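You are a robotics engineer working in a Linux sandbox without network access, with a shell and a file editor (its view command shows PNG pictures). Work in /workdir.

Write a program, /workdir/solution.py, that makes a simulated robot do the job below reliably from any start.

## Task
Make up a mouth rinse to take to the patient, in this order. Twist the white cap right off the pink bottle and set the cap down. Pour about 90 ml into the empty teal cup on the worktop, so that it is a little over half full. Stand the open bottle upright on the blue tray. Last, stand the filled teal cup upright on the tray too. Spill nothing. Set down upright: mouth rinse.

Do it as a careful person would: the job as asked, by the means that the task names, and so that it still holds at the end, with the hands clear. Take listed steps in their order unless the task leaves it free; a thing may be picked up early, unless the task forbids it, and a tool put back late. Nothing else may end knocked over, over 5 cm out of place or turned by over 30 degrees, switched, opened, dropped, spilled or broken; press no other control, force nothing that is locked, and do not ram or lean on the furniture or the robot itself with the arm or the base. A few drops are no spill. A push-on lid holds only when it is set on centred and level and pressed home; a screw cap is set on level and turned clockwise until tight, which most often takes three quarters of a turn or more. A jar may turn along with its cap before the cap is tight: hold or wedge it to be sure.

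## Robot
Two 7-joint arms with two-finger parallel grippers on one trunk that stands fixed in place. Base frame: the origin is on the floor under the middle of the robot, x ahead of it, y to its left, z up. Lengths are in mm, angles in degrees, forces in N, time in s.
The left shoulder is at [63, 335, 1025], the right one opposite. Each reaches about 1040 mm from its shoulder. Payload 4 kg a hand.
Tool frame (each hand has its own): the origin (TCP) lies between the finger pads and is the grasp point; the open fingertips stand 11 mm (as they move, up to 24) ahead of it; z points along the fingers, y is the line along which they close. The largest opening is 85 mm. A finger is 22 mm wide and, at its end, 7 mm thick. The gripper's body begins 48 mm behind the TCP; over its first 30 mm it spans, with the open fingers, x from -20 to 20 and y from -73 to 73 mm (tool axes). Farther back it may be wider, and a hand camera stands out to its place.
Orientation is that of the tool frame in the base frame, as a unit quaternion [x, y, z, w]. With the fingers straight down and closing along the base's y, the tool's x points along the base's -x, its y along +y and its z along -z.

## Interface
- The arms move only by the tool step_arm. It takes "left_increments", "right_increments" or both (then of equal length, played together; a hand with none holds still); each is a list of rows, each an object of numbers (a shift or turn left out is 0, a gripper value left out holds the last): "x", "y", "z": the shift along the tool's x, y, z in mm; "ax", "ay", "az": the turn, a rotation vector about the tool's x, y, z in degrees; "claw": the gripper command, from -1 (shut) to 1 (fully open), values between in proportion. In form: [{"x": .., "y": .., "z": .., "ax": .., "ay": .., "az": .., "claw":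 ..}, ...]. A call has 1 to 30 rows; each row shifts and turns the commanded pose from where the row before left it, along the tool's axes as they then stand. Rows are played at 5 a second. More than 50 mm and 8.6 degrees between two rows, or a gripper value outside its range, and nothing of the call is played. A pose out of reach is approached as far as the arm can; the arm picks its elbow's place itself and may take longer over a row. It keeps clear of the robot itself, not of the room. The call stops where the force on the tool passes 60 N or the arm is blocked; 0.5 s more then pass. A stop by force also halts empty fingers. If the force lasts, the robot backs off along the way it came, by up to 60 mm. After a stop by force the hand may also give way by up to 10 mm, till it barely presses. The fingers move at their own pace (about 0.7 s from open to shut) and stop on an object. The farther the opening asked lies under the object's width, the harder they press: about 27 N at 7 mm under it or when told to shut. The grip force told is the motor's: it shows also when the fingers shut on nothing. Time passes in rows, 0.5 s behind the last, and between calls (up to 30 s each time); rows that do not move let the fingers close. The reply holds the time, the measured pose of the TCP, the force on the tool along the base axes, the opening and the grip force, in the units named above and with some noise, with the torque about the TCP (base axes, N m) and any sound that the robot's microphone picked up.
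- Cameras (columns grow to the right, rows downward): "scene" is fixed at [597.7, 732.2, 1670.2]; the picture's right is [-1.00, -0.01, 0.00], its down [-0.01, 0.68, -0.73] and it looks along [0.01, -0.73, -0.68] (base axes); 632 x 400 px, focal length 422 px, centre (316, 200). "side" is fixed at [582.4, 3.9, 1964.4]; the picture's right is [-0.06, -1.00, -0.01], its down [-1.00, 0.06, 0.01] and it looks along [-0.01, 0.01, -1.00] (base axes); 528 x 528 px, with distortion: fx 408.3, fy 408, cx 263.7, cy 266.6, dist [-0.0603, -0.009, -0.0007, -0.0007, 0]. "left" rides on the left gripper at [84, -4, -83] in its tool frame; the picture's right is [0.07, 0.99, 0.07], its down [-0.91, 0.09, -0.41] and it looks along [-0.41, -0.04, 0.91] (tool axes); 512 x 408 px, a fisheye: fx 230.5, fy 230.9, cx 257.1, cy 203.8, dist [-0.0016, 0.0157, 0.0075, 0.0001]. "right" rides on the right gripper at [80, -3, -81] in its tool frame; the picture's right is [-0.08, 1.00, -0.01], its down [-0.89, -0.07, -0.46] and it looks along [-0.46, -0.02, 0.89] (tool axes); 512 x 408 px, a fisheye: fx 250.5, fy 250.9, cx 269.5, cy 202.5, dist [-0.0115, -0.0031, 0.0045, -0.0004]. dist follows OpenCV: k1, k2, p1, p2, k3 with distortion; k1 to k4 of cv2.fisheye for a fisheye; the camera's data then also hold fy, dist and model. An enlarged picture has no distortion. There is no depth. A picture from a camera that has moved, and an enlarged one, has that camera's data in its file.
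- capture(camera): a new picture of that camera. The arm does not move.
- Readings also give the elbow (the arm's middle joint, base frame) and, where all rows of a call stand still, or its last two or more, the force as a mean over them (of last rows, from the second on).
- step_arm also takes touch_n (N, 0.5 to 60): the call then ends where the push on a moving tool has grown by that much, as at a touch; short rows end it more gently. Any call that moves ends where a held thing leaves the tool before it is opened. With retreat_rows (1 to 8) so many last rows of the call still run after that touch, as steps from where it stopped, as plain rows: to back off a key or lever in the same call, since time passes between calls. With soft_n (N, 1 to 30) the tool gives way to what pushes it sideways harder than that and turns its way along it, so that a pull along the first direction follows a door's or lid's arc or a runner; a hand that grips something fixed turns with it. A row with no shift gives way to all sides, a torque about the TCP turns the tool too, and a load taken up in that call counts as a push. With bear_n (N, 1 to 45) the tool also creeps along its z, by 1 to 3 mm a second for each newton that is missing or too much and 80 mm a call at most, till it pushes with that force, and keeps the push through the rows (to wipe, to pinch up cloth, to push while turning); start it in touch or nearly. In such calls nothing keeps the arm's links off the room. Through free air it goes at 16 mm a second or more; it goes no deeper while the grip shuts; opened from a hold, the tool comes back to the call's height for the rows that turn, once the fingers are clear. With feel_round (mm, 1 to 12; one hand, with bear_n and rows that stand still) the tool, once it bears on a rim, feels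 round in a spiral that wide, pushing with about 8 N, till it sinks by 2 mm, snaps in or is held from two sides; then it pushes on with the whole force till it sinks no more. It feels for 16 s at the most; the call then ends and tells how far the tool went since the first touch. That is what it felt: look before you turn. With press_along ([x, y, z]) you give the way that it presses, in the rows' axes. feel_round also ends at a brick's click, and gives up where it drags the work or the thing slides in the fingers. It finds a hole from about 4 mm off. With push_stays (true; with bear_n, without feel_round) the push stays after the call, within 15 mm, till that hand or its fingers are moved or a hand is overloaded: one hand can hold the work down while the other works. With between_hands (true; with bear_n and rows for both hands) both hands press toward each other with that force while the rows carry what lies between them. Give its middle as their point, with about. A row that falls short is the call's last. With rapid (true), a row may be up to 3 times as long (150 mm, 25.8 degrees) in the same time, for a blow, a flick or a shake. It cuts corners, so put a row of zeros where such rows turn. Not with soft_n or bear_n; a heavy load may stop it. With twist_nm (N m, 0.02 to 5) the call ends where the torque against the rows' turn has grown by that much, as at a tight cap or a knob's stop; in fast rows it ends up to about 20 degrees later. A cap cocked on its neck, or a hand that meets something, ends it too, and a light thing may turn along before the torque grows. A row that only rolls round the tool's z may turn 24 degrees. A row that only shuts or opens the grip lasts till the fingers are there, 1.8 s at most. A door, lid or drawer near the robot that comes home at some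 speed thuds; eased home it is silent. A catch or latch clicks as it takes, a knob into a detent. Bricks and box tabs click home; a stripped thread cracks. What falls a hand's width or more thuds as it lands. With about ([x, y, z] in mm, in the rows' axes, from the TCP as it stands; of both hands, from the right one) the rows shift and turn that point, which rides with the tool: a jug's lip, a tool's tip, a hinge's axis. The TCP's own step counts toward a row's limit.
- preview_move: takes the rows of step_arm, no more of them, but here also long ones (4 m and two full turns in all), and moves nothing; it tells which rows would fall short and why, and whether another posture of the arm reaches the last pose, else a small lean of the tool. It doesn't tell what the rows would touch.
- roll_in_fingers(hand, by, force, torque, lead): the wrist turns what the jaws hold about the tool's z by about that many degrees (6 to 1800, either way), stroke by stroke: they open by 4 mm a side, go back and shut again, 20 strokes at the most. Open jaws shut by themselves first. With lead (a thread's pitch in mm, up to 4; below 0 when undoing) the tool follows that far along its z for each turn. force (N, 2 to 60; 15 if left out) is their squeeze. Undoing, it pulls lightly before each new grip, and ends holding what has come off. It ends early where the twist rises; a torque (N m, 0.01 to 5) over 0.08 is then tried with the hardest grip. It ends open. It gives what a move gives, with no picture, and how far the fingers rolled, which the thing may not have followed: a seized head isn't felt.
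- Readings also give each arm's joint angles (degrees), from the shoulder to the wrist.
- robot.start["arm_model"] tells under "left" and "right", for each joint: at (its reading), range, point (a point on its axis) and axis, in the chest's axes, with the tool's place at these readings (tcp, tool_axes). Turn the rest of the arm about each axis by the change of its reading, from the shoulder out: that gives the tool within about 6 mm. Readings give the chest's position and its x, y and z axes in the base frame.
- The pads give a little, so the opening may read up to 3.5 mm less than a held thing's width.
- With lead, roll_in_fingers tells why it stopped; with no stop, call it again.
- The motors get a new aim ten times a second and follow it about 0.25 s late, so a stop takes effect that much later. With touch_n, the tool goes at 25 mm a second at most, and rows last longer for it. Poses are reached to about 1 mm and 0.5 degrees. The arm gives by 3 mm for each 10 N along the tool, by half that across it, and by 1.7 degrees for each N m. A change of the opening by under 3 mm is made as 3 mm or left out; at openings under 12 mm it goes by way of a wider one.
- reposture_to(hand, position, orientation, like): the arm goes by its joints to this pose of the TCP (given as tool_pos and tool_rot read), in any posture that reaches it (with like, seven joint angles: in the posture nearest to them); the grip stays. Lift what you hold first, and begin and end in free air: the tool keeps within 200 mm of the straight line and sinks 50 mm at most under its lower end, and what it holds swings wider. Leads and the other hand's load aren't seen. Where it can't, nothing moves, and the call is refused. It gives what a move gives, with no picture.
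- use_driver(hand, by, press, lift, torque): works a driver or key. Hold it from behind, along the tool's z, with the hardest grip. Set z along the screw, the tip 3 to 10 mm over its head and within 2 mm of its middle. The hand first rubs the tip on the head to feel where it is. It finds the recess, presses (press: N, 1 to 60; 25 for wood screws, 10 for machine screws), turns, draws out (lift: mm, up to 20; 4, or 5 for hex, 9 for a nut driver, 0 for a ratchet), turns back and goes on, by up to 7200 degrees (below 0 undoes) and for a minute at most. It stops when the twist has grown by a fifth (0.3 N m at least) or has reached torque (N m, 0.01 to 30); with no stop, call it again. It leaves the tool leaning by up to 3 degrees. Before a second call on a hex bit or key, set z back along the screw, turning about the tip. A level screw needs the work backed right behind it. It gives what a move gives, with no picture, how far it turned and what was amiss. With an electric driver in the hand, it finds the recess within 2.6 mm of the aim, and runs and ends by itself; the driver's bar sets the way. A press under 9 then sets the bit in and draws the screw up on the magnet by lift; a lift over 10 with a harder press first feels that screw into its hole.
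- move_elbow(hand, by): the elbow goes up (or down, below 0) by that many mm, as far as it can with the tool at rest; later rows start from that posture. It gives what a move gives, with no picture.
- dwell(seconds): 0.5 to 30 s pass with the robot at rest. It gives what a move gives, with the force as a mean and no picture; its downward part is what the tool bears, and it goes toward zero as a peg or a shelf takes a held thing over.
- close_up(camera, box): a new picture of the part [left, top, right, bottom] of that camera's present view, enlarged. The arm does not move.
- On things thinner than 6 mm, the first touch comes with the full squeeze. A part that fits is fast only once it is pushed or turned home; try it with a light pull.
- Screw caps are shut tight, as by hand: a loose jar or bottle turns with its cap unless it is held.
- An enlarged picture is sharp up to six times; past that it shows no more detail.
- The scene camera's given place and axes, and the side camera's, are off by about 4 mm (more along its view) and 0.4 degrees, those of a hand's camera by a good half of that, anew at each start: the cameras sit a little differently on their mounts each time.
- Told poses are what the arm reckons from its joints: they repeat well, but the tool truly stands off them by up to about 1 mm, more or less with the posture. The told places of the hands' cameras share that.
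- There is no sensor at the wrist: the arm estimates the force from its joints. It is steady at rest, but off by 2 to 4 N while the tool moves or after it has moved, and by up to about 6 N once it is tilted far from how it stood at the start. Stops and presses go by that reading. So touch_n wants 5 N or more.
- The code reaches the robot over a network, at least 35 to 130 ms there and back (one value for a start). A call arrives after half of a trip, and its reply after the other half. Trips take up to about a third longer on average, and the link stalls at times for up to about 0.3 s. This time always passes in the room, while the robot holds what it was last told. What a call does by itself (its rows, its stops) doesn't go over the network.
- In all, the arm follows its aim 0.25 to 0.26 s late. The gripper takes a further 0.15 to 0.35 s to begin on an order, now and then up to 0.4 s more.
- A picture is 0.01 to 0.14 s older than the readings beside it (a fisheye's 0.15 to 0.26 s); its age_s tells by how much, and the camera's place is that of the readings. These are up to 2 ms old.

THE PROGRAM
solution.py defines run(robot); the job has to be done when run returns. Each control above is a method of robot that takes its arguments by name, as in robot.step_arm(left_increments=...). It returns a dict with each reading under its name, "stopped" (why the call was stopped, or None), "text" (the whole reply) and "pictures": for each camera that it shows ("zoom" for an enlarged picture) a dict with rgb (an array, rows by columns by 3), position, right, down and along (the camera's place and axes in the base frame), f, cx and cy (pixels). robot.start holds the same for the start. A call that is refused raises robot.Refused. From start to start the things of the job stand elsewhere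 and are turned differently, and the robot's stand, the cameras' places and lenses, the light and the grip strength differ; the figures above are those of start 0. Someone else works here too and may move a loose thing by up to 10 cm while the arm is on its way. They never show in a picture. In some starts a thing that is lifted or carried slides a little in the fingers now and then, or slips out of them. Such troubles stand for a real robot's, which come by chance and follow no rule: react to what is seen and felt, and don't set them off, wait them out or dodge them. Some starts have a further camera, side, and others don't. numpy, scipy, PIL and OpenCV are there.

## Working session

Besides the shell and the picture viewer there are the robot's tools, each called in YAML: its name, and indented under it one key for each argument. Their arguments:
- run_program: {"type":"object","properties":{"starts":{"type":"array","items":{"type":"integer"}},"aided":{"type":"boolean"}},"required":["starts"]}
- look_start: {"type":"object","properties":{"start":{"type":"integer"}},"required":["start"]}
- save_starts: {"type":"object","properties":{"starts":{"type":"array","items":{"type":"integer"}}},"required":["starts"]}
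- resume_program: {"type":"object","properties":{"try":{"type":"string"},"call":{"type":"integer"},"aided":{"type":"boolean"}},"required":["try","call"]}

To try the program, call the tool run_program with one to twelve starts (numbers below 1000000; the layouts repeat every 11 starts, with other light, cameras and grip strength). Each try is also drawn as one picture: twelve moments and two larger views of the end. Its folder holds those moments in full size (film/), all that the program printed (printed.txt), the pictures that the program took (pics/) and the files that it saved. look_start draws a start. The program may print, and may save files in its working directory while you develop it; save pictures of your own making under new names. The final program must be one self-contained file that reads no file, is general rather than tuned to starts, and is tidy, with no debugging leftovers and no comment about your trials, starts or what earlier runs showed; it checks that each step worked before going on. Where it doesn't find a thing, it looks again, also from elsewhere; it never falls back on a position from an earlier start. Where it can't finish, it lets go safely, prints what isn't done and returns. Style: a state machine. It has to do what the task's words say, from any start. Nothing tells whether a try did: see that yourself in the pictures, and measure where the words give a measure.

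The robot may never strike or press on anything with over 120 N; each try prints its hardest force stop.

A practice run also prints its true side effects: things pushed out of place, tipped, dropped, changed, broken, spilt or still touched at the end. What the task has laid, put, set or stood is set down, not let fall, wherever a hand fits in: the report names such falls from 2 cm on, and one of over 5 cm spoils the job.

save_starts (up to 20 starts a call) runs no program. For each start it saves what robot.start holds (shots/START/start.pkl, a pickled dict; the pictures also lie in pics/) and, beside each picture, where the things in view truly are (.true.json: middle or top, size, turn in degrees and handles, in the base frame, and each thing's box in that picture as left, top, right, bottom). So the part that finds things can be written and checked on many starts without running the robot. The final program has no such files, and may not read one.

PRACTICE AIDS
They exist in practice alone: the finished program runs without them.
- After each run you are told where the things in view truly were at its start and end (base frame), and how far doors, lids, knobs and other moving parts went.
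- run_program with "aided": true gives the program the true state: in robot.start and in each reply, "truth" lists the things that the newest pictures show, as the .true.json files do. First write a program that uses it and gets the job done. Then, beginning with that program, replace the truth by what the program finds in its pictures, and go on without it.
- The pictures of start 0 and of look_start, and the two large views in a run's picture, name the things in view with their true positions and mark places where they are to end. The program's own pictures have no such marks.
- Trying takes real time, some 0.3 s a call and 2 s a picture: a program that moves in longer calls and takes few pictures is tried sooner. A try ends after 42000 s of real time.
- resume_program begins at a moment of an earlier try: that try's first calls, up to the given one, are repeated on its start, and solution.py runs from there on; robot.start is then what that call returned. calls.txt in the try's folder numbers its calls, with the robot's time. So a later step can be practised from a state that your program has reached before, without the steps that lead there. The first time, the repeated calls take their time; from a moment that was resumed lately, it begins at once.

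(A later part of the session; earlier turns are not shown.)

```bash
cd /workdir && cat src/c_arm.py src/d_plan.py
```

```text
# ---------------------------------------------------------------- arms

# Spheres (x, y, z, radius) round one half of the open hand, in its tool frame.
HALF_HAND = np.array([(0, 46, 2, 11), (0, 50, -18, 13), (0, 55, -40, 19), (0, 52, -62, 22), (0, 30, -80, 24),
                      (80, 0, -101, 26), (55, 28, -155, 27), (-50, 11, -91, 8), (-50, 11, -114, 8),
                      (0, 0, -125, 40), (0, 0, -165, 42), (0, 0, -210, 45), (0, 0, -260, 48), (0, 0, -312, 52)], float)
HAND = np.unique(np.vstack([HALF_HAND, HALF_HAND * (1, -1, 1, 1)]), axis=0)


class Arm:
    """The kinematics of one arm, and the room that it takes."""

    def __init__(self, hand, readings):
        model, chest = readings["arm_model"][hand], np.array(readings["chest axes"])
        self.at = self.joints = np.array(model["at"])
        self.low, self.high = (np.array(model["range"]) + (3, -3)).T
        self.points = np.array(readings["chest position"]) + np.array([*model["point"], model["tcp"]]) @ chest
        self.axes = unit(np.array(model["axis"]) @ chest)
        self.tool = (np.array(model["tool_axes"]) @ chest).T
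        self.shoulder = self.points[1]
        self.upper, self.fore, self.hand = np.linalg.norm(np.diff(self.points[1::2], axis=0), axis=1)

    def chain(self, joints):
        """The joints' points followed by the TCP, the joints' axes, and the tool's axes."""
        turns = Rotation.from_rotvec(self.axes * np.radians(joints - self.at)[:, None]).as_matrix()
        frames = np.array(list(itertools.accumulate(turns, np.matmul)))
        links = np.einsum("nij,nj->ni", frames, self.points[1:] - self.points[:-1])
        points = np.cumsum(np.vstack([self.points[0], links]), axis=0)
        return points, np.einsum("nij,nj->ni", frames, self.axes), frames[-1] @ self.tool

    def pose(self, joints):
        points, _, R = self.chain(joints)
        return Pose(points[-1], R)

    def solve(self, pose, joints, free=1.0, rounds=8):
        """The joints that the least motion takes to the pose, as the controller finds them; else None."""
        for _ in range(rounds):
            points, axes, R = self.chain(joints)
            miss = np.concatenate([(pose.p - points[-1]) / 300, Rotation.from_matrix(pose.R @ R.T).as_rotvec()])
            if np.linalg.norm(miss) < 2e-3:
                return joints
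            slope = np.vstack([np.cross(axes, points[-1] - points[:-1]).T / 300, axes.T]) * free
            step = slope.T @ np.linalg.solve(slope @ slope.T + 1e-3 * np.eye(6), miss)
            joints = np.clip(joints + np.degrees(step) * min(1, 0.35 / np.abs(step).max()), self.low, self.high)
        return None

    def postures(self, pose):
        """Joints that reach the pose: first with the elbow up, then with it swung aside."""
        wrist = pose.p - self.hand * pose.R[:, 2]
        swing = azimuth_of(wrist - self.shoulder) - azimuth_of(self.points[5] - self.shoulder)
        for swivel in (0, 25, -25, 55, -55):
            found = []
            for bend in (-60, 60):
                seed = np.array([self.at[0] + self.axes[0, 2] * swing, 35, swivel, 90, 0, bend, 0])
                found.append(self.solve(pose, seed, np.arange(7) != 2, 30))
            found = [joints for joints in found if joints is not None and np.abs(joints[4::2]).max() < 125]
            if found:
                yield min(found, key=lambda joints: np.abs(joints[4::2]).sum())

    def spheres(self, pose, elbow):
        """Spheres round hand and arm; works on stacks of poses."""
        wrist, elbow = (pose.p - self.hand * pose.R[..., 2])[..., None, :], elbow[..., None, :]
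        parts = np.linspace(0.2, 1, 5)[:, None]
        links = np.concatenate([wrist + parts * (elbow - wrist), elbow + parts * (self.shoulder - elbow)], axis=-2)
        return np.concatenate([placed(HAND, pose), np.insert(links, 3, 55, axis=-1)], axis=-2)

    def body(self, joints):
        points, _, R = self.chain(joints)
        return self.spheres(Pose(points[-1], R), points[3])

    def sketch(self, pose):
        """The spheres with the elbow up, and by how much the poses lie within reach."""
        wrist = pose.p - self.hand * pose.R[..., 2]
        span = np.linalg.norm(wrist - self.shoulder, axis=-1, keepdims=True)
        out, part = (wrist - self.shoulder) / span, (span ** 2 + self.upper ** 2 - self.fore ** 2) / (2 * span)
        rise = np.sqrt(np.maximum(self.upper ** 2 - part ** 2, 0))
        elbow = self.shoulder + part * out + rise * unit(UP - out * out[..., 2:])
        bend = np.degrees(np.arccos(np.clip((unit(wrist - elbow) * pose.R[..., 2]).sum(axis=-1), -1, 1)))
        ease = np.min([span[..., 0] - 260, 1.5 * (self.upper + self.fore - 6 - span[..., 0]), 3 * (113 - bend),
                       flat_distance(wrist, UP) - 170], axis=0)
        return self.spheres(pose, elbow), ease

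# ---------------------------------------------------------------- planning

# A grip is the tool's pose in the frame of the thing, whose x points the way the hand comes.
# (height over the foot, pitch, how far the thing's axis lies ahead of the TCP).
GRIPS = {"bottle": [(80, 10, 0), (108, 25, 0)], "cup": [(43, 22, 8)]}
WORKING_GRIP = 100.0  # the highest grip on the bottle that will do for uncapping and pouring
AZIMUTHS = np.arange(-110.0, 111, 10)
LIFTS = {14: 0, 29: 6, 120: 70}  # heights at which a thing may be carried, and what each costs
HOVER, BACK_OFF = 300.0, 80.0
ENOUGH, AMPLE = 3.0, 35.0
TILTS = np.array([0, 12, 25, 38, 50, 56, 62, 68, 73, 78, 83, 88, 94, 100, 108.0])
TILT_OVER_CUP = 50.0
LIP_SHORT = 13.0  # how far short of the cup's middle the lip stays
CAP_GRIP, CAP_HOVER = 8.0, 32.0  # the TCP's height over the cap's top, and how far it starts above that
CAMERA_PLACE, CAMERA_DIP = np.array([82.0, 0, -82]), 25.0
LOOKOUTS = ((230, 58), (300, 56), (380, 52), (470, 47), (560, 43))  # distances and dips for looking into the cup

# Where a carried thing may end, the tool's poses from there on, and a test of what has to follow.
Goal = namedtuple("Goal", "score pose tail sequel")
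Leg = namedtuple("Leg", "hand grip start joints route goal")
Visit = namedtuple("Visit", "hand joints poses")
Hold = namedtuple("Hold", "hand thing grip")


def grips(thing):
    return [Pose(np.array([-ahead, 0, height * thing.scale]), aim(0, pitch))
            for height, pitch, ahead in GRIPS[thing.name]]


def skin(thing, step=30, sides=10):
    """Points on the surface of the bottle or the cup, as spheres without size in its own frame."""
    outline = np.vstack([BOTTLE_OUTLINE, NECK_OUTLINE]) if thing.name == "bottle" else CUP_OUTLINE
    heights = np.linspace(0, outline[-1, 1], int(outline[-1, 1] / step) + 2)
    radii = np.interp(np.maximum(heights, 6), outline[:, 1], outline[:, 0])
    points = [r * heading(a + 90) + z * UP for r, z in zip(radii, heights) for a in np.arange(sides) * 360 / sides]
    return np.insert(thing.scale * np.array(points), 3, 0, axis=1)


def best_few(scores, poses, count, apart=(55, 25)):
    """Indices of the best poses of a stack, leaving out those much like a better one."""
    scores, found = scores.copy(), []
    while len(found) < count and scores.size and np.isfinite(scores.max()):
        found.append(np.unravel_index(np.argmax(scores), scores.shape))
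        alike = poses.R[..., 0] @ poses.R[found[-1]][:, 0] > np.cos(np.radians(apart[1]))
        scores[alike & (flat_distance(poses.p, poses.p[found[-1]]) < apart[0])] = -np.inf
    return found


@contextmanager
def supposing(thing, foot):
    """Plan as if the thing stood elsewhere."""
    true_foot, thing.foot = thing.foot, foot
    try:
        yield
    finally:
        thing.foot = true_foot


class Planner:
    """Chooses hands, places and paths. Whichever hand has no part in a step waits at its rest pose."""

    def __init__(self, scene, arms):
        self.scene, self.arms = scene, arms
        self.rest = {hand: Pose(np.array([400, 400 * SIDE[hand], 1240.0]), aim(-15 * SIDE[hand], 52)) for hand in HANDS}
        self.rest_joints = {hand: next(arms[hand].postures(self.rest[hand])) for hand in HANDS}
        self.resting = {hand: arms[hand].body(self.rest_joints[hand]) for hand in HANDS}

    # -- tests

    def room(self, hand, pose, ignore=(), other=None):
        """A quick measure, up to AMPLE, of how freely the arm stands at a stack of tool poses."""
        spheres, ease = self.arms[hand].sketch(pose)
        other = self.resting[OTHER[hand]] if other is None else other
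        return np.min([self.scene.clearance(spheres, ignore), spacing(spheres, other) - 10, ease,
                       np.full(ease.shape, AMPLE)], axis=0)

    def clear(self, hand, joints, ignore, other):
        body = self.arms[hand].body(joints)
        other = self.resting[OTHER[hand]] if other is None else other
        return spacing(body, other) > 5 and (self.scene.inward is None or self.scene.clearance(body, ignore) > 0)

    def follow(self, hand, joints, poses, ignore=(), other=None):
        """The joints at each of the poses when the tool goes through them in straight lines; None if it can't."""
        arm, trail = self.arms[hand], []
        for pose in poses:
            for step in interpolate(arm.pose(joints), [pose], 35, 9):
                reached = arm.solve(step, joints)
                if reached is None or np.abs(reached - joints).max() > 35 or not self.clear(hand, reached, ignore, other):
                    return None
                joints = reached
            trail.append(joints)
        return trail

    def swing(self, hand, joints, goal, other):
        """Postures to pass on the way by the joints from one posture to another; None if no way is free."""
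        raised = [np.array([0, -back, 0, 0, 0, 0, 0]) + (joints + goal) / 2 for back in (15, 30)]
        rest = self.rest_joints[hand]
        for stops in ([], raised[:1], raised[1:], [rest], [np.array([goal[0], *rest[1:]])], [np.array([joints[0], *rest[1:]])]):
            way = [joints, *stops, goal]
            if all(self.clear(hand, between, (), other)
                   for a, b in zip(way, way[1:]) for between in np.linspace(a, b, 16)[1:]):
                return stops
        return None

    def visit(self, hand, poses, ignore=(), other=None):
        """A posture at the first pose from which the hand can go through the others."""
        for joints in self.arms[hand].postures(poses[0]):
            if self.follow(hand, joints, poses, ignore, other):
                return Visit(hand, joints, poses)
        return None

    # -- taking, carrying and setting down

    def hover(self, pose):
        return Pose(np.maximum(pose.p, (-np.inf, -np.inf, self.scene.top + HOVER)), pose.R)

    def way_in(self, grasp):
        """Above, just before and at a grasp; the hand leaves the same way."""
        before = shifted(grasp, 8 * UP - BACK_OFF * grasp.R[..., 2])
        return [self.hover(before), before, grasp]

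    def way_out(self, hand, pose, other):
        """From wherever the empty hand is to over the things."""
        around = [thing for thing in (self.scene.bottle, self.scene.cup) if flat_distance(thing.foot, pose.p) < 65]
        hover, before, _ = self.way_in(pose)
        inward = 100 * unit((self.arms[hand].shoulder - pose.p) * (1, 1, 0))
        ways = [[before, hover], [before, shifted(hover, inward)], [self.hover(pose)]]
        for way in ways if around else ways[::-1]:
            if self.follow(hand, self.arms[hand].joints, way, around, other):
                return way
        return ways[0]

    def outlook(self, hand):
        """A visit over the front edge from which the camera sees what stands beyond the things on its side."""
        scene = self.scene
        along = SIDE[hand] * np.cross(UP, scene.inward)
        wanted = max(thing.foot @ along + thing.radius for thing in scene.things) + 30
        wanted = min(max(wanted, self.rest[hand].p @ along + 150), wanted + 400)
        for offset in wanted - np.arange(0, 500, 40):
            pose = Pose((scene.front + 20) * scene.inward + offset * along + (scene.top + HOVER + 50) * UP,
                        aim(azimuth_of(scene.inward) - 15 * SIDE[hand], 48))
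            visit = self.room(hand, pose) > 25 and self.visit(hand, [pose])
            if visit:
                return visit
        return None

    def stands(self, hand, thing, grip, feet):
        """Scores and poses for taking or leaving the thing at these places, from all sides."""
        poses = standing(np.reshape(feet, (-1, 1, 3)), AZIMUTHS)
        hover, before, grasp = self.way_in(compose(poses, grip))
        between = Pose((before.p + grasp.p) / 2, grasp.R)
        room = np.min([self.room(hand, pose, [thing]) for pose in (hover, before, between, grasp)], axis=0)
        outward = unit((poses.p - self.arms[hand].shoulder) * (1, 1, 0))
        askew = np.degrees(np.arccos(np.clip((outward * poses.R[..., 0]).sum(axis=-1), -1, 1)))
        return np.where(room > ENOUGH, room - 0.15 * askew, -np.inf), poses

    def set_downs(self, hand, thing, grip, feet, merit, sequel=None):
        scores, poses = self.stands(hand, thing, grip, feet)
        scores += (merit - 0.04 * flat_distance(feet, thing.foot))[:, None]
        chosen = [(scores[i], Pose(poses.p[i], poses.R[i])) for i in best_few(scores, poses, 8)]
        return [Goal(score, pose, self.way_in(compose(pose, grip))[::-1], sequel) for score, pose in chosen]

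    def route(self, hand, thing, grip, start, end):
        """A cost and the thing's poses on a low way from start to end, straight or round one corner."""
        scene, load = self.scene, skin(thing, 45, 8)
        first = azimuth_of(start.R[:, 0])
        swing = (azimuth_of(end.R[:, 0]) - first + 180) % 360 - 180
        if flat_distance(start.p, end.p) < 5 and abs(swing) < 2:
            return 0.0, []
        corners = np.vstack([(start.p + end.p) / 2, MAP[::11, ::11].reshape(-1, 3)])
        detours = flat_distance(corners, start.p) + flat_distance(corners, end.p) - flat_distance(start.p, end.p)
        keep = (detours < 450) & ((scene.inside_edges(corners) > 30) | (detours < 1))
        corners, detours = corners[keep], detours[keep]
        halfway = first + swing / 2 + np.array([0, -30, 30])[:, None]
        parts = np.linspace(0, 1, 11)[:, None, None]
        least, best = np.inf, None
        for (lift, risk), straight in itertools.product(LIFTS.items(), (True, False)):
            count = 1 if straight else len(corners)
            if least < risk + (0 if straight else 8):
                continue
            feet = np.vstack([start.p, end.p, corners[:count]]) * (1, 1, 0) + (scene.top + lift) * UP
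            room = 22.0
            for foot, azimuth in zip(feet, (first, first + swing)):
                poses = standing(foot + parts[..., None] * (feet[2:] - foot), azimuth + parts * (halfway - azimuth))
                gaps = np.minimum(self.room(hand, compose(poses, grip), [thing]),
                                  scene.clearance(placed(load, poses), [thing]))
                room = np.minimum(room, gaps[1:].min(axis=0))
            costs = np.where(room > ENOUGH, risk + 1.5 * (22 - room) + 0.06 * detours[:count] + [[0], [4], [4]], np.inf)
            if costs.min() < least:
                i, j = np.unravel_index(np.argmin(costs), costs.shape)
                corner = [standing(feet[2 + j], halfway[i, 0])] if i or j else []
                least, best = costs.min(), [Pose(feet[0], start.R), *corner, Pose(feet[1], end.R)]
        return least, best

    def viable(self, hand, thing, goal):
        """Whether the hand can do its part at a goal, and what has to follow there can follow."""
        for joints in self.arms[hand].postures(goal.tail[0]):
            trail = self.follow(hand, joints, goal.tail, [thing])
            if trail:
                return goal.sequel is None or bool(goal.sequel(goal, trail))
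        return False

    def leg(self, thing, goals, hold=None):
        """How one hand brings the thing to one of goals(hand, grip), with the hold that it has, if any."""
        options = []
        for hand, grip in [(hold.hand, hold.grip)] if hold else itertools.product(HANDS, grips(thing)):
            if hold:
                starts = [(0, standing(thing.foot, azimuth_of(thing.R[:, 0])))]
            else:
                scores, poses = self.stands(hand, thing, grip, thing.foot)
                starts = [(scores[i] - 0.7 * grip.p[2], Pose(poses.p[i], poses.R[i]))
                          for i in best_few(scores, poses, 3, (1, 5))]
            for goal, (score, start) in itertools.product(goals(hand, grip) if starts else [], starts):
                twist = np.degrees(Rotation.from_matrix(start.R.T @ goal.pose.R).magnitude())
                options.append((score + goal.score - 0.05 * twist, hand, grip, start, goal))
        best, most, tries, viable = None, -np.inf, 0, {}
        for score, hand, grip, start, goal in sorted(options, key=lambda option: -option[0]):
            if score <= most or tries >= (6 if best else 12):
                break
            if id(goal) not in viable:
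                viable[id(goal)] = self.viable(hand, thing, goal)
            if not viable[id(goal)]:
                continue
            tries += 1
            cost, route = self.route(hand, thing, grip, start, goal.pose)
            if score - cost <= most:
                continue
            poses = [] if hold else self.way_in(compose(start, grip))
            poses += [compose(pose, grip) for pose in route] + goal.tail
            for joints in [self.arms[hand].joints] if hold else self.arms[hand].postures(poses[0]):
                trail = self.follow(hand, joints, poses, [thing])
                if trail and (goal.sequel is None or goal.sequel(goal, trail[-len(goal.tail):])):
                    best, most = Leg(hand, grip, start, joints, route, goal), score - cost
                    break
        return best

    def free_spots(self, radius, ignore=()):
        """Bare places on the worktop, with a merit for the room round them."""
        scene = self.scene
        spots = MAP[::6, ::6].reshape(-1, 3) + scene.top * UP
        spots = spots[(scene.inside_edges(spots) > radius + 25) & (scene.tray.outside(spots) > radius + 20)]
        room = scene.clearance(np.insert(spots + 60 * UP, 3, 0, axis=1)[:, None], ignore) - radius
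        if scene.cap is not None:
            room = np.minimum(room, flat_distance(spots, scene.cap) - radius)
        return spots[room > 45], 0.15 * np.minimum(room[room > 45] - 130, 0)

    def reaches(self, thing, goals):
        """Whether any of the goals would do, if only the thing could be brought there."""
        return any(self.viable(hand, thing, goal) for hand in HANDS for grip in grips(thing) for goal in goals(hand, grip))

    def relay(self, thing, onward, hold=None):
        """A leg to a place on the worktop that is handy for both hands and at which onward() holds."""
        @cache
        def leads_on(*foot):
            with supposing(thing, np.array(foot)):
                return onward()

        def goals(hand, grip):
            return self.set_downs(hand, thing, grip, spots[best], merit[best], lambda goal, _: leads_on(*goal.pose.p))[:4]

        spots, merit = self.free_spots(thing.radius, [thing])
        merit -= 0.2 * np.max([flat_distance(spots, arm.shoulder) for arm in self.arms.values()], axis=0)
        best = np.argsort(-merit)[:60]
        return self.leg(thing, goals, hold)

    # -- uncapping

    def over(self, hand, tops):
        """Fingers straight down at these places, with the wrist in the middle of its turn."""
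        outward = tops - self.arms[hand].shoulder
        azimuths = np.degrees(np.arctan2(outward[..., 1], outward[..., 0]))
        return compose(standing(tops, azimuths), Pose(CAP_GRIP * UP, aim(0, 90)))

    def uncapping(self, hand, holder):
        """How this hand comes down on the cap, given the spheres of the arm that holds the bottle."""
        bottle = self.scene.bottle
        on = self.over(hand, bottle.foot + bottle.height * UP)
        poses = [shifted(on, 100 * (UP - on.R[:, 0])), shifted(on, CAP_HOVER * UP), on]
        visit = self.visit(hand, poses, [bottle], holder)
        return visit and self.cap_way(hand, visit.joints, poses[1], holder) and visit

    def stations(self, hand, grip):
        """Goals where this hand holds the standing bottle and the other reaches its cap from above."""
        bottle, other = self.scene.bottle, OTHER[hand]

        def uncaps(goal, trail):
            with supposing(bottle, goal.pose.p):
                return self.uncapping(other, self.arms[hand].body(trail[0]))

        if grip.p[2] > WORKING_GRIP:
            return []
        spots, merit = self.free_spots(bottle.radius, [bottle])
        if self.scene.tray.outside(bottle.foot) > bottle.radius:
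            spots, merit = np.vstack([spots, [*bottle.foot[:2], self.scene.top]]), np.append(merit, 5)
        room = self.room(other, self.over(other, spots + (bottle.height + CAP_HOVER) * UP), [bottle])
        keep = room > ENOUGH
        merit += room + np.max([goal.score - 0.04 * flat_distance(spots, goal.pose.p) for goal in self.pourings(hand, grip)]
                               + [np.full(len(spots), -25)], axis=0)
        merit -= 0.2 * np.clip(flat_distance(self.scene.tray.foot, self.arms[hand].shoulder) - 850, 0, 100)
        return self.set_downs(hand, bottle, grip, spots[keep], merit[keep], uncaps) if keep.any() else []

    def cap_way(self, hand, joints, start, holder):
        """The tool's poses that take the cap from over the bottle down to a bare place."""
        spots, merit = self.free_spots(CAP_RADIUS + 10)
        down = self.over(hand, spots + CAP_HEIGHT * UP)
        high = Pose(down.p * (1, 1, 0) + start.p[2] * UP, down.R)
        room = np.minimum(self.room(hand, shifted(down, 20 * UP), (), holder), self.room(hand, high, (), holder))
        scores = (room + merit - 0.05 * flat_distance(spots, start.p)
                  + 0.08 * np.minimum(flat_distance(spots, self.scene.cup.foot), 280))
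        for i in best_few(np.where(room > ENOUGH, scores, -np.inf), down, 8):
            poses = [Pose(high.p[i], high.R[i]), Pose(down.p[i], down.R[i])]
            if self.follow(hand, joints, [poses[0], shifted(poses[1], 20 * UP)], (), holder):
                return poses
        return None

    # -- pouring

    def tilted(self, azimuth, side, tilts, grip):
        """The bottle's poses at these tilts: its lip comes over the cup and stays as low as it can."""
        bottle, cup = self.scene.bottle, self.scene.cup
        R = Rotation.from_rotvec(np.radians(side * tilts)[:, None] * heading(azimuth)).as_matrix() @ turn(UP, azimuth)
        short = LIP_SHORT + 100 * np.maximum(1 - tilts / TILT_OVER_CUP, 0)
        lip = bottle.scale * np.array([0, -side * MOUTH_RADIUS, BOTTLE_HEIGHT])
        poses = Pose(cup.foot + cup.height * UP - short[:, None] * side * heading(azimuth - 90) - R @ lip, R)
        spheres = np.concatenate([placed(skin(bottle, 2, 12), poses), placed(HAND, compose(poses, grip))], axis=1)
        beside = flat_distance(spheres[..., :3], cup.foot) - spheres[..., 3] - cup.radius
        floor = np.maximum(self.scene.ground(spheres) + 12, cup.foot[2] + cup.height + 6 - 8 * np.maximum(beside - 4, 0))
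        rise = (floor + spheres[..., 3] - spheres[..., 2]).max(axis=1)
        return shifted(poses, rise[:, None] * UP), rise

    def pourings(self, hand, grip):
        """Goals beside the cup from which this hand can pour while the other one watches."""
        bottle, cup, goals = self.scene.bottle, self.scene.cup, []

        def watched(goal, trail):
            return self.watch(hand, grip, goal.tail, trail)

        if grip.p[2] > WORKING_GRIP:
            return []
        for azimuth, side in itertools.product(AZIMUTHS, (1, -1)):
            askew = abs(azimuth - azimuth_of(cup.foot - 120 * side * heading(azimuth - 90) - self.arms[hand].shoulder))
            if askew > 60:
                continue
            poses, rise = self.tilted(azimuth, side, TILTS, grip)
            tool = compose(poses, grip)
            room = min(self.room(hand, tool, [bottle, cup]).min(),
                       self.scene.clearance(placed(skin(bottle), poses), [bottle, cup]).min())
            inside = self.scene.inside_edges(poses.p[0])
            lookouts = room > ENOUGH and inside > -60 and self.lookouts(OTHER[hand], poses, self.arms[hand].sketch(tool)[0])
            if lookouts:
                score = room + lookouts[0][0] - 0.2 * askew - 0.6 * np.interp(78, TILTS, rise) + 0.2 * min(inside - 35, 0)
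                goals.append(Goal(score, Pose(poses.p[0], poses.R[0]), list(map(Pose, *tool)), watched))
        return sorted(goals, key=lambda goal: -goal.score)[:10]

    def lookouts(self, hand, bottles, pourer):
        """Scores and tool poses for looking into the cup past the bottle's neck, clear of the pouring arm."""
        bottle, cup, found = self.scene.bottle, self.scene.cup, []
        swept = np.concatenate([placed(skin(bottle, 60, 6), bottles), pourer], axis=1)[::2].reshape(-1, 4)
        aside = np.arange(-120.0, 121, 10)
        ways = standing(cup.foot + cup.height * UP, azimuth_of(bottles.p[0] - cup.foot) + aside)
        for distance, dip in LOOKOUTS:
            R = aim(0, dip - CAMERA_DIP)
            poses = compose(ways, Pose(-distance * aim(0, dip)[:, 2] - R @ CAMERA_PLACE, R))
            room = np.minimum(self.room(hand, poses, [bottle], swept), self.room(hand, self.hover(poses), [bottle], swept))
            scores = np.where(room > 15, 0.5 * room - 0.1 * np.abs(np.abs(aside) - 55) - 0.08 * distance, -np.inf)
            found += [(scores[i], Pose(poses.p[i], poses.R[i])) for i in best_few(scores, poses, 2, (1000, 12))]
            if len(found) > 2:
                break
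        return sorted(found, key=lambda lookout: -lookout[0])

    def watch(self, pourer, grip, path, trail):
        """How the other hand gets its camera over the cup, given the pouring hand's poses and joints."""
        bottles = compose(Pose(*map(np.array, zip(*path))), inverse(grip))
        bodies = np.array([self.arms[pourer].body(joints) for joints in trail])
        for _, pose in self.lookouts(OTHER[pourer], bottles, bodies):
            visit = self.visit(OTHER[pourer], [self.hover(pose), pose], [self.scene.bottle], bodies.reshape(-1, 4))
            if visit:
                return visit
        return None

    # -- the tray

    def tray_spots(self, thing):
        tray = self.scene.tray
        spots = plane_grid(np.arange(-80, 81, 20), np.arange(-30, 31, 15), TRAY_FLOOR).reshape(-1, 3)
        spots = tray.foot + tray.scale * spots @ tray.R.T
        room = self.scene.clearance(np.insert(spots + 60 * UP, 3, 0, axis=1)[:, None], [thing]) - thing.radius
        merit = 0.5 * (np.minimum(-tray.outside(spots), 72) + np.minimum(room, 40))
        keep = (room > 12) & (self.scene.inside_edges(spots) > 30)
        return spots[keep], merit[keep]

    def refuge(self, thing):
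        """The thing upright over the nearest place where it can stand."""
        scene, place = self.scene, thing.foot
        if abs(scene.tray.outside(place) + 4) < thing.radius + 10 or scene.inside_edges(place) < thing.radius:
            spots = np.vstack([self.free_spots(thing.radius, [thing])[0], self.tray_spots(thing)[0]])
            place = spots[np.argmin(flat_distance(spots, place))]
        return standing(np.array([*place[:2], thing.foot[2]]), azimuth_of(thing.R[:, 0]))

    def cup_places(self, hand, grip):
        cup = self.scene.cup
        spots, merit = self.tray_spots(cup)
        return self.set_downs(hand, cup, grip, spots, merit) if len(spots) else []

    def bottle_places(self, hand, grip):
        """Goals on the tray that leave the cup a good place."""
        bottle = self.scene.bottle
        spots, merit = self.tray_spots(bottle)
        for i, spot in enumerate(spots):
            with supposing(bottle, spot):
                left = [] if flat_distance(spot, self.scene.tray.foot) < 55 else [
                    goal.score for other in HANDS for goal in self.cup_places(other, grips(self.scene.cup)[0])]
            merit[i] += 1.5 * max(left, default=-50)
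        return self.set_downs(hand, bottle, grip, spots, merit) if len(spots) else []
```

```bash
cd /workdir && cat src/e_rig.py src/f_worker.py
```

```text
# ---------------------------------------------------------------- controls

class Rig:
    """The robot's controls, spoken to in poses of the base frame."""

    def __init__(self, robot):
        self.robot, self.readings = robot, dict(robot.start)
        self.arms = {hand: Arm(hand, robot.start) for hand in HANDS}
        self.first = {hand: self.pose(hand) for hand in HANDS}
        self.fixed = [camera for camera in robot.start["pictures"] if camera not in HANDS]

    def call(self, control, **arguments):
        try:
            reply = getattr(self.robot, control)(**arguments)
        except self.robot.Refused as refusal:
            raise Trouble(f"{control} was refused: {refusal}") from None
        self.readings.update(reply)
        for hand, arm in self.arms.items():
            arm.joints = np.array(self.readings[f"{hand}_joint angles"])
        return reply

    @property
    def time(self):
        return self.readings["time_s"]

    def pose(self, hand):
        return Pose(np.array(self.readings[f"{hand}_tool_pos"]),
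                    Rotation.from_quat(self.readings[f"{hand}_tool_rot"]).as_matrix())

    def width(self, hand):
        return self.readings[f"{hand}_width"]

    def body(self, hand):
        return self.arms[hand].body(self.arms[hand].joints)

    def rows(self, hand, rows, **options):
        """Play rows; returns why they were stopped, if they were."""
        for first in range(0, len(rows), 30):
            stopped = self.call("step_arm", **{f"{hand}_increments": rows[first:first + 30]}, **options)["stopped"]
            if stopped:
                return stopped
        return None

    def play(self, hand, poses, step=30, angle=7, settle=True, **options):
        """Go through the poses at so many mm and degrees a row; returns why it was stopped, if it was."""
        path, rows = [self.pose(hand)], []
        path += interpolate(path[0], poses, step, angle)
        for before, after in zip(path, path[1:]):
            change = compose(inverse(before), after)
            values = (*change.p, *Rotation.from_matrix(change.R).as_rotvec(degrees=True))
            rows.append(dict(zip(("x", "y", "z", "ax", "ay", "az"), map(float, values))))
        return self.rows(hand, rows + [{}] * settle, **options)

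    def move(self, hand, poses, step=30, angle=7, **options):
        stopped = self.play(hand, poses, step, angle, **options)
        if stopped:
            raise Trouble(f"the {hand} hand was stopped: {stopped}")
        if not near(self.pose(hand), poses[-1], 15, 5):
            raise Trouble(f"the {hand} hand fell short")

    def reposture(self, hand, pose, joints):
        reply = self.call("reposture_to", hand=hand, position=pose.p.tolist(), like=joints.tolist(),
                          orientation=Rotation.from_matrix(pose.R).as_quat().tolist())
        if reply["stopped"] or not near(self.pose(hand), pose, 15, 5):
            raise Trouble(f"the {hand} arm did not reach its posture")

    def grip(self, hand, width, wait=1):
        """Drive the fingers to an opening; returns the grip force."""
        self.rows(hand, [{"claw": float(np.clip(2 * width / FULLY_OPEN - 1, -1, 1))}] + [{}] * wait)
        return self.readings[f"{hand}_grip_force"]

    def eye(self, camera):
        if camera in HANDS:
            return compose(self.pose(camera), Pose(CAMERA_PLACE, np.eye(3))).p
        return np.asarray(self.robot.start["pictures"][camera]["position"])

    def view(self, camera, picture):
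        return View(camera, picture, self.pose(camera).R if camera in HANDS else np.eye(3), self.time)

    def capture(self, camera):
        return self.view(camera, self.call("capture", camera=camera)["pictures"][camera])

    def close_up(self, camera, point, radius):
        """An enlarged view round a point; None if that lies outside the camera's view."""
        whole = self.view(camera, self.robot.start["pictures"][camera])
        if camera in HANDS:
            point = compose(self.first[camera], compose(inverse(self.pose(camera)), Pose(point, np.eye(3)))).p
        if not whole.shows(point):
            return None
        half = whole.focal[0] * np.arctan2(radius, np.linalg.norm(point - whole.position))
        box = np.clip(whole.project(point) + [[-half], [half]], 0, whole.size).astype(int)
        return self.view(camera, self.call("close_up", camera=camera, box=box.ravel().tolist())["pictures"]["zoom"])

# ---------------------------------------------------------------- skills

class Worker:
    """Looks for things, and takes, carries and sets them down."""

    def __init__(self, robot):
        self.rig, self.scene = Rig(robot), Scene()
        self.planner = Planner(self.scene, self.rig.arms)
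        self.cameras = [*self.rig.fixed, *HANDS]
        self.hold = None
        self.aloft = False  # whether what is held is off the ground
        self.sight_error = np.zeros(3)  # how far off the hand's camera showed the grip when it was made

    # -- looking

    def look(self, camera, point=None, radius=0.0):
        """A view corrected for the camera's mounting error, enlarged round the point unless that is close by."""
        if point is None or camera in HANDS and np.linalg.norm(point - self.rig.pose(camera).p) < 1.5 * radius:
            view = self.rig.capture(camera)
        else:
            view = self.rig.close_up(camera, point, radius)
        return view and self.corrected([view])[0]

    def corrected(self, views):
        for view in views:
            view.correct(self.scene.bias.get(view.camera, np.zeros(6)))
        return views

    def spot(self, thing, camera, span):
        """(view, fit, place on the ground) if the camera shows the thing upright near its last place."""
        view = self.look(camera, thing.foot + thing.height / 2 * UP, max(thing.radius, thing.height / 2) + span)
        fit = view and thing.find(view, thing.foot, span)
        if not fit or fit.share < 0.42:
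            return None
        ray = fit.foot + thing.middle * UP - view.position
        stretch = (thing.foot[2] + thing.middle - view.position[2]) / min(ray[2], -1)
        if abs(fit.foot[2] - thing.foot[2]) > 8 + 0.07 * abs(ray[2]):
            return None
        return view, fit, fit.foot + (stretch - 1) * ray * (ray[2] < -150)

    def locate(self, thing, cameras, span=130):
        """Measure the thing's place with these cameras, or with the others if they don't show it."""
        found = [seen for camera in cameras if (seen := self.spot(thing, camera, span))]
        found = found or [seen for camera in self.cameras if (seen := self.spot(thing, camera, 2 * span))]
        if not found:
            raise Trouble(f"the {thing.name} is not to be seen standing upright")
        _, best, place = max(found, key=lambda seen: seen[1].share / np.linalg.norm(seen[2] - seen[0].position))
        thing.stay += flat_distance(place, thing.foot) > 5
        thing.R = best.R
        for view, fit, _ in found:
            self.scene.note(thing, view, fit)
        self.scene.adjust()

    def confirm(self, thing, cameras, place):
        self.locate(thing, cameras)
        if flat_distance(thing.foot, place) > 14:
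            raise Trouble(f"the {thing.name} no longer stands where it stood")

    def glance(self):
        """Look over the things that are not in hand; True if one has been moved."""
        moved = False
        for thing in self.scene.things:
            if not self.hold or thing is not self.hold.thing:
                seen = next(filter(None, (self.spot(thing, camera, 130) for camera in self.cameras)), None)
                if seen and flat_distance(seen[2], thing.foot) > 12:
                    before = thing.foot
                    self.locate(thing, self.cameras)
                    moved |= flat_distance(before, thing.foot) > 10
        return moved

    # -- moving an empty hand

    def travel(self, hand, pose, joints):
        """Go through free air to a pose, in the given posture."""
        arm = self.rig.arms[hand]
        if np.abs(arm.joints - joints).max() > 5:
            stops = self.planner.swing(hand, arm.joints, joints, self.rig.body(OTHER[hand]))
            if stops is None:
                raise Trouble(f"the {hand} arm has no free way")
            for stop in stops:
                self.rig.reposture(hand, arm.pose(stop), stop)
            self.rig.reposture(hand, pose, joints)
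        self.rig.move(hand, [pose])

    def withdraw(self, hand):
        """Open, back off and rise over the things."""
        pose = self.rig.pose(hand)
        if self.rig.width(hand) < FULLY_OPEN - 5:
            self.rig.grip(hand, FULLY_OPEN, 2)
        if self.scene.inward is not None and pose.p[2] < self.scene.top + HOVER - 20:
            self.rig.play(hand, self.planner.way_out(hand, pose, self.rig.body(OTHER[hand])), 22)

    def park(self, hand):
        if not near(self.rig.pose(hand), self.planner.rest[hand], 15, 5):
            self.withdraw(hand)
            self.travel(hand, self.planner.rest[hand], self.planner.rest_joints[hand])

    def park_both(self):
        """The hand that is farther out on its own side makes way first."""
        for hand in sorted(HANDS, key=lambda hand: -SIDE[hand] * self.rig.pose(hand).p[1]):
            self.park(hand)

    # -- holding

    def seen_grip(self, hand, thing, grip):
        """The grip as the hand's own camera shows it; None if the thing is not between the fingers."""
        tool = self.rig.pose(hand)
        fit = thing.fit(self.look(hand), *compose(tool, inverse(grip)))
        return compose(inverse(Pose(fit.foot, fit.R)), tool) if fit.share > 0.4 else None

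    def seen_lean(self):
        """The grip with the lean between the pads that a camera from the side shows, if there is any."""
        hand, thing, grip = self.hold
        tool = self.rig.pose(hand)
        foot, R = compose(tool, inverse(grip))
        sideways = {camera: abs(unit(tool.p - self.rig.eye(camera)) @ tool.R[:, 1]) for camera in self.cameras}
        for camera in sorted((camera for camera in self.cameras if sideways[camera] > 0.4), key=sideways.get, reverse=True):
            view = self.look(camera, tool.p, thing.height)
            fit = view and thing.fit(view, foot, R, axes=tool.R[:, 1])
            if fit and fit.share > 0.6:
                leaning = Pose(grip.p, fit.R.T @ tool.R)
                return grip if near(leaning, grip, 1, 3) else leaning
        return grip

    def close_on_cup(self, hand, height):
        """Close by steps till the thin wall is pressed just enough."""
        cup = self.scene.cup
        opening = 2 * cup.scale * np.interp(height / cup.scale + 9, CUP_OUTLINE[:, 1], CUP_OUTLINE[:, 0]) - 0.5
        for _ in range(4):
            force = self.rig.grip(hand, opening, 2)
            if force > 0.7 * CUP_SQUEEZE:
                return True
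            opening -= max(3.05, (CUP_SQUEEZE - force) / CUP_STIFFNESS)
        return False

    def take(self, thing, leg):
        rig, hand = self.rig, leg.hand

        def way():
            return self.planner.way_in(compose(Pose(thing.foot, leg.start.R), leg.grip))

        self.park(OTHER[hand])
        rig.grip(hand, FULLY_OPEN)
        self.travel(hand, way()[0], leg.joints)
        self.confirm(thing, [hand], leg.start.p)
        rig.move(hand, way()[1:2], 25)
        self.confirm(thing, [hand], leg.start.p)
        rig.move(hand, way()[1:], 14)
        seen = self.seen_grip(hand, thing, leg.grip)
        if not seen or not near(seen, leg.grip, 12, 15):
            raise Trouble(f"the {thing.name} is not between the fingers")
        if thing is self.scene.cup:
            gripped = self.close_on_cup(hand, leg.grip.p[2])
        else:
            gripped = rig.grip(hand, 0, 2) > 10 and abs(rig.width(hand) - 2 * thing.radius) < 8
        self.hold, thing.R = Hold(hand, thing, leg.grip), leg.start.R
        self.sight_error = leg.grip.p - (self.seen_grip(hand, thing, leg.grip) or seen).p
        if not gripped:
            raise Trouble(f"the fingers did not close on the {thing.name}")

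    def check_hold(self):
        """Make sure that the thing is still held, and allow for any sliding in the fingers."""
        hand, thing, grip = self.hold
        seen = self.seen_grip(hand, thing, self.seen_lean())
        if not seen or not self.grips_something(hand):
            raise Trouble(f"the {thing.name} has slipped")
        now = Pose((seen.p + self.sight_error) * (1, 0, 1), seen.R)
        if not near(now, grip, 2, 1):
            self.hold = Hold(hand, thing, now)
            thing.foot, thing.R = compose(self.rig.pose(hand), inverse(now))

    def grips_something(self, hand):
        return self.rig.width(hand) > 20 and self.rig.readings[f"{hand}_grip_force"] > 1

    def bear(self, poses, step=18, angle=4):
        """Take the held thing through poses of its own."""
        hand, thing, grip = self.hold
        self.aloft = True
        thing.stay += 1
        try:
            self.rig.move(hand, [compose(pose, grip) for pose in poses], step, angle)
        finally:
            thing.foot, thing.R = compose(self.rig.pose(hand), inverse(grip))

    def feel_down(self, hand, pose, beyond, force):
        """Lower the hand to a pose and so far beyond it, till it touches."""
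        for _ in range(3):
            before = self.rig.pose(hand).p[2]
            touched = self.rig.play(hand, [shifted(pose, -beyond * UP)], 2.5, settle=False, touch_n=force)
            height = self.rig.pose(hand).p[2]
            if not touched or height < pose.p[2] + 2 or height > before - 2:
                break
        return bool(touched)

    def lower(self):
        """Stand the held thing on what is under it."""
        hand, thing, grip = self.hold
        place = standing(np.array([*thing.foot[:2], self.scene.level(thing.foot)]), azimuth_of(thing.R[:, 0]))
        self.bear([Pose(np.minimum(thing.foot, place.p + 12 * UP), place.R)], 8)
        soft = thing is self.scene.cup
        if not self.feel_down(hand, compose(place, grip), 3 if soft else 12, 5 if soft else 7) and not soft:
            raise Trouble(f"nothing was felt under the {thing.name}")
        thing.foot, self.aloft = np.array(place.p), False

    def release(self):
        """Let go, draw back and see that the thing stands."""
        hand, thing, _ = self.hold
        self.rig.grip(hand, FULLY_OPEN, 2)
        self.hold, self.aloft = None, False
        thing.foot = np.array([*thing.foot[:2], self.scene.level(thing.foot)])
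        thing.R = turn(UP, azimuth_of(thing.R[:, 0]))
        self.withdraw(hand)
        self.locate(thing, [hand])

    def carry(self, thing, leg):
        """Take the thing, unless it is in hand, and bring it over the leg's goal."""
        if not self.hold:
            self.take(thing, leg)
        if leg.route:
            self.bear([Pose(np.array([*thing.foot[:2], leg.route[0].p[2]]), leg.route[0].R)], 8)
            self.check_hold()
            for pose in leg.route[1:]:
                self.bear([pose])
                self.check_hold()
            if self.glance():
                raise Trouble("something has been moved meanwhile")

    def put(self, thing, leg):
        self.carry(thing, leg)
        if self.aloft:
            self.lower()
        self.release()

    def way_to(self, thing, goals):
        """The last leg to one of the goals, after any change of grip or hand that it needs; None if there is none."""
        planner = self.planner
        self.glance()
        leg = planner.leg(thing, goals, self.hold)
        if leg or not planner.reaches(thing, goals):
            return leg
        if self.hold and not self.aloft and planner.leg(thing, goals):
            self.release()
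        else:
            relay = planner.relay(thing, lambda: planner.leg(thing, goals), self.hold)
            if not relay:
                return None
            self.put(thing, relay)
        return planner.leg(thing, goals)
```

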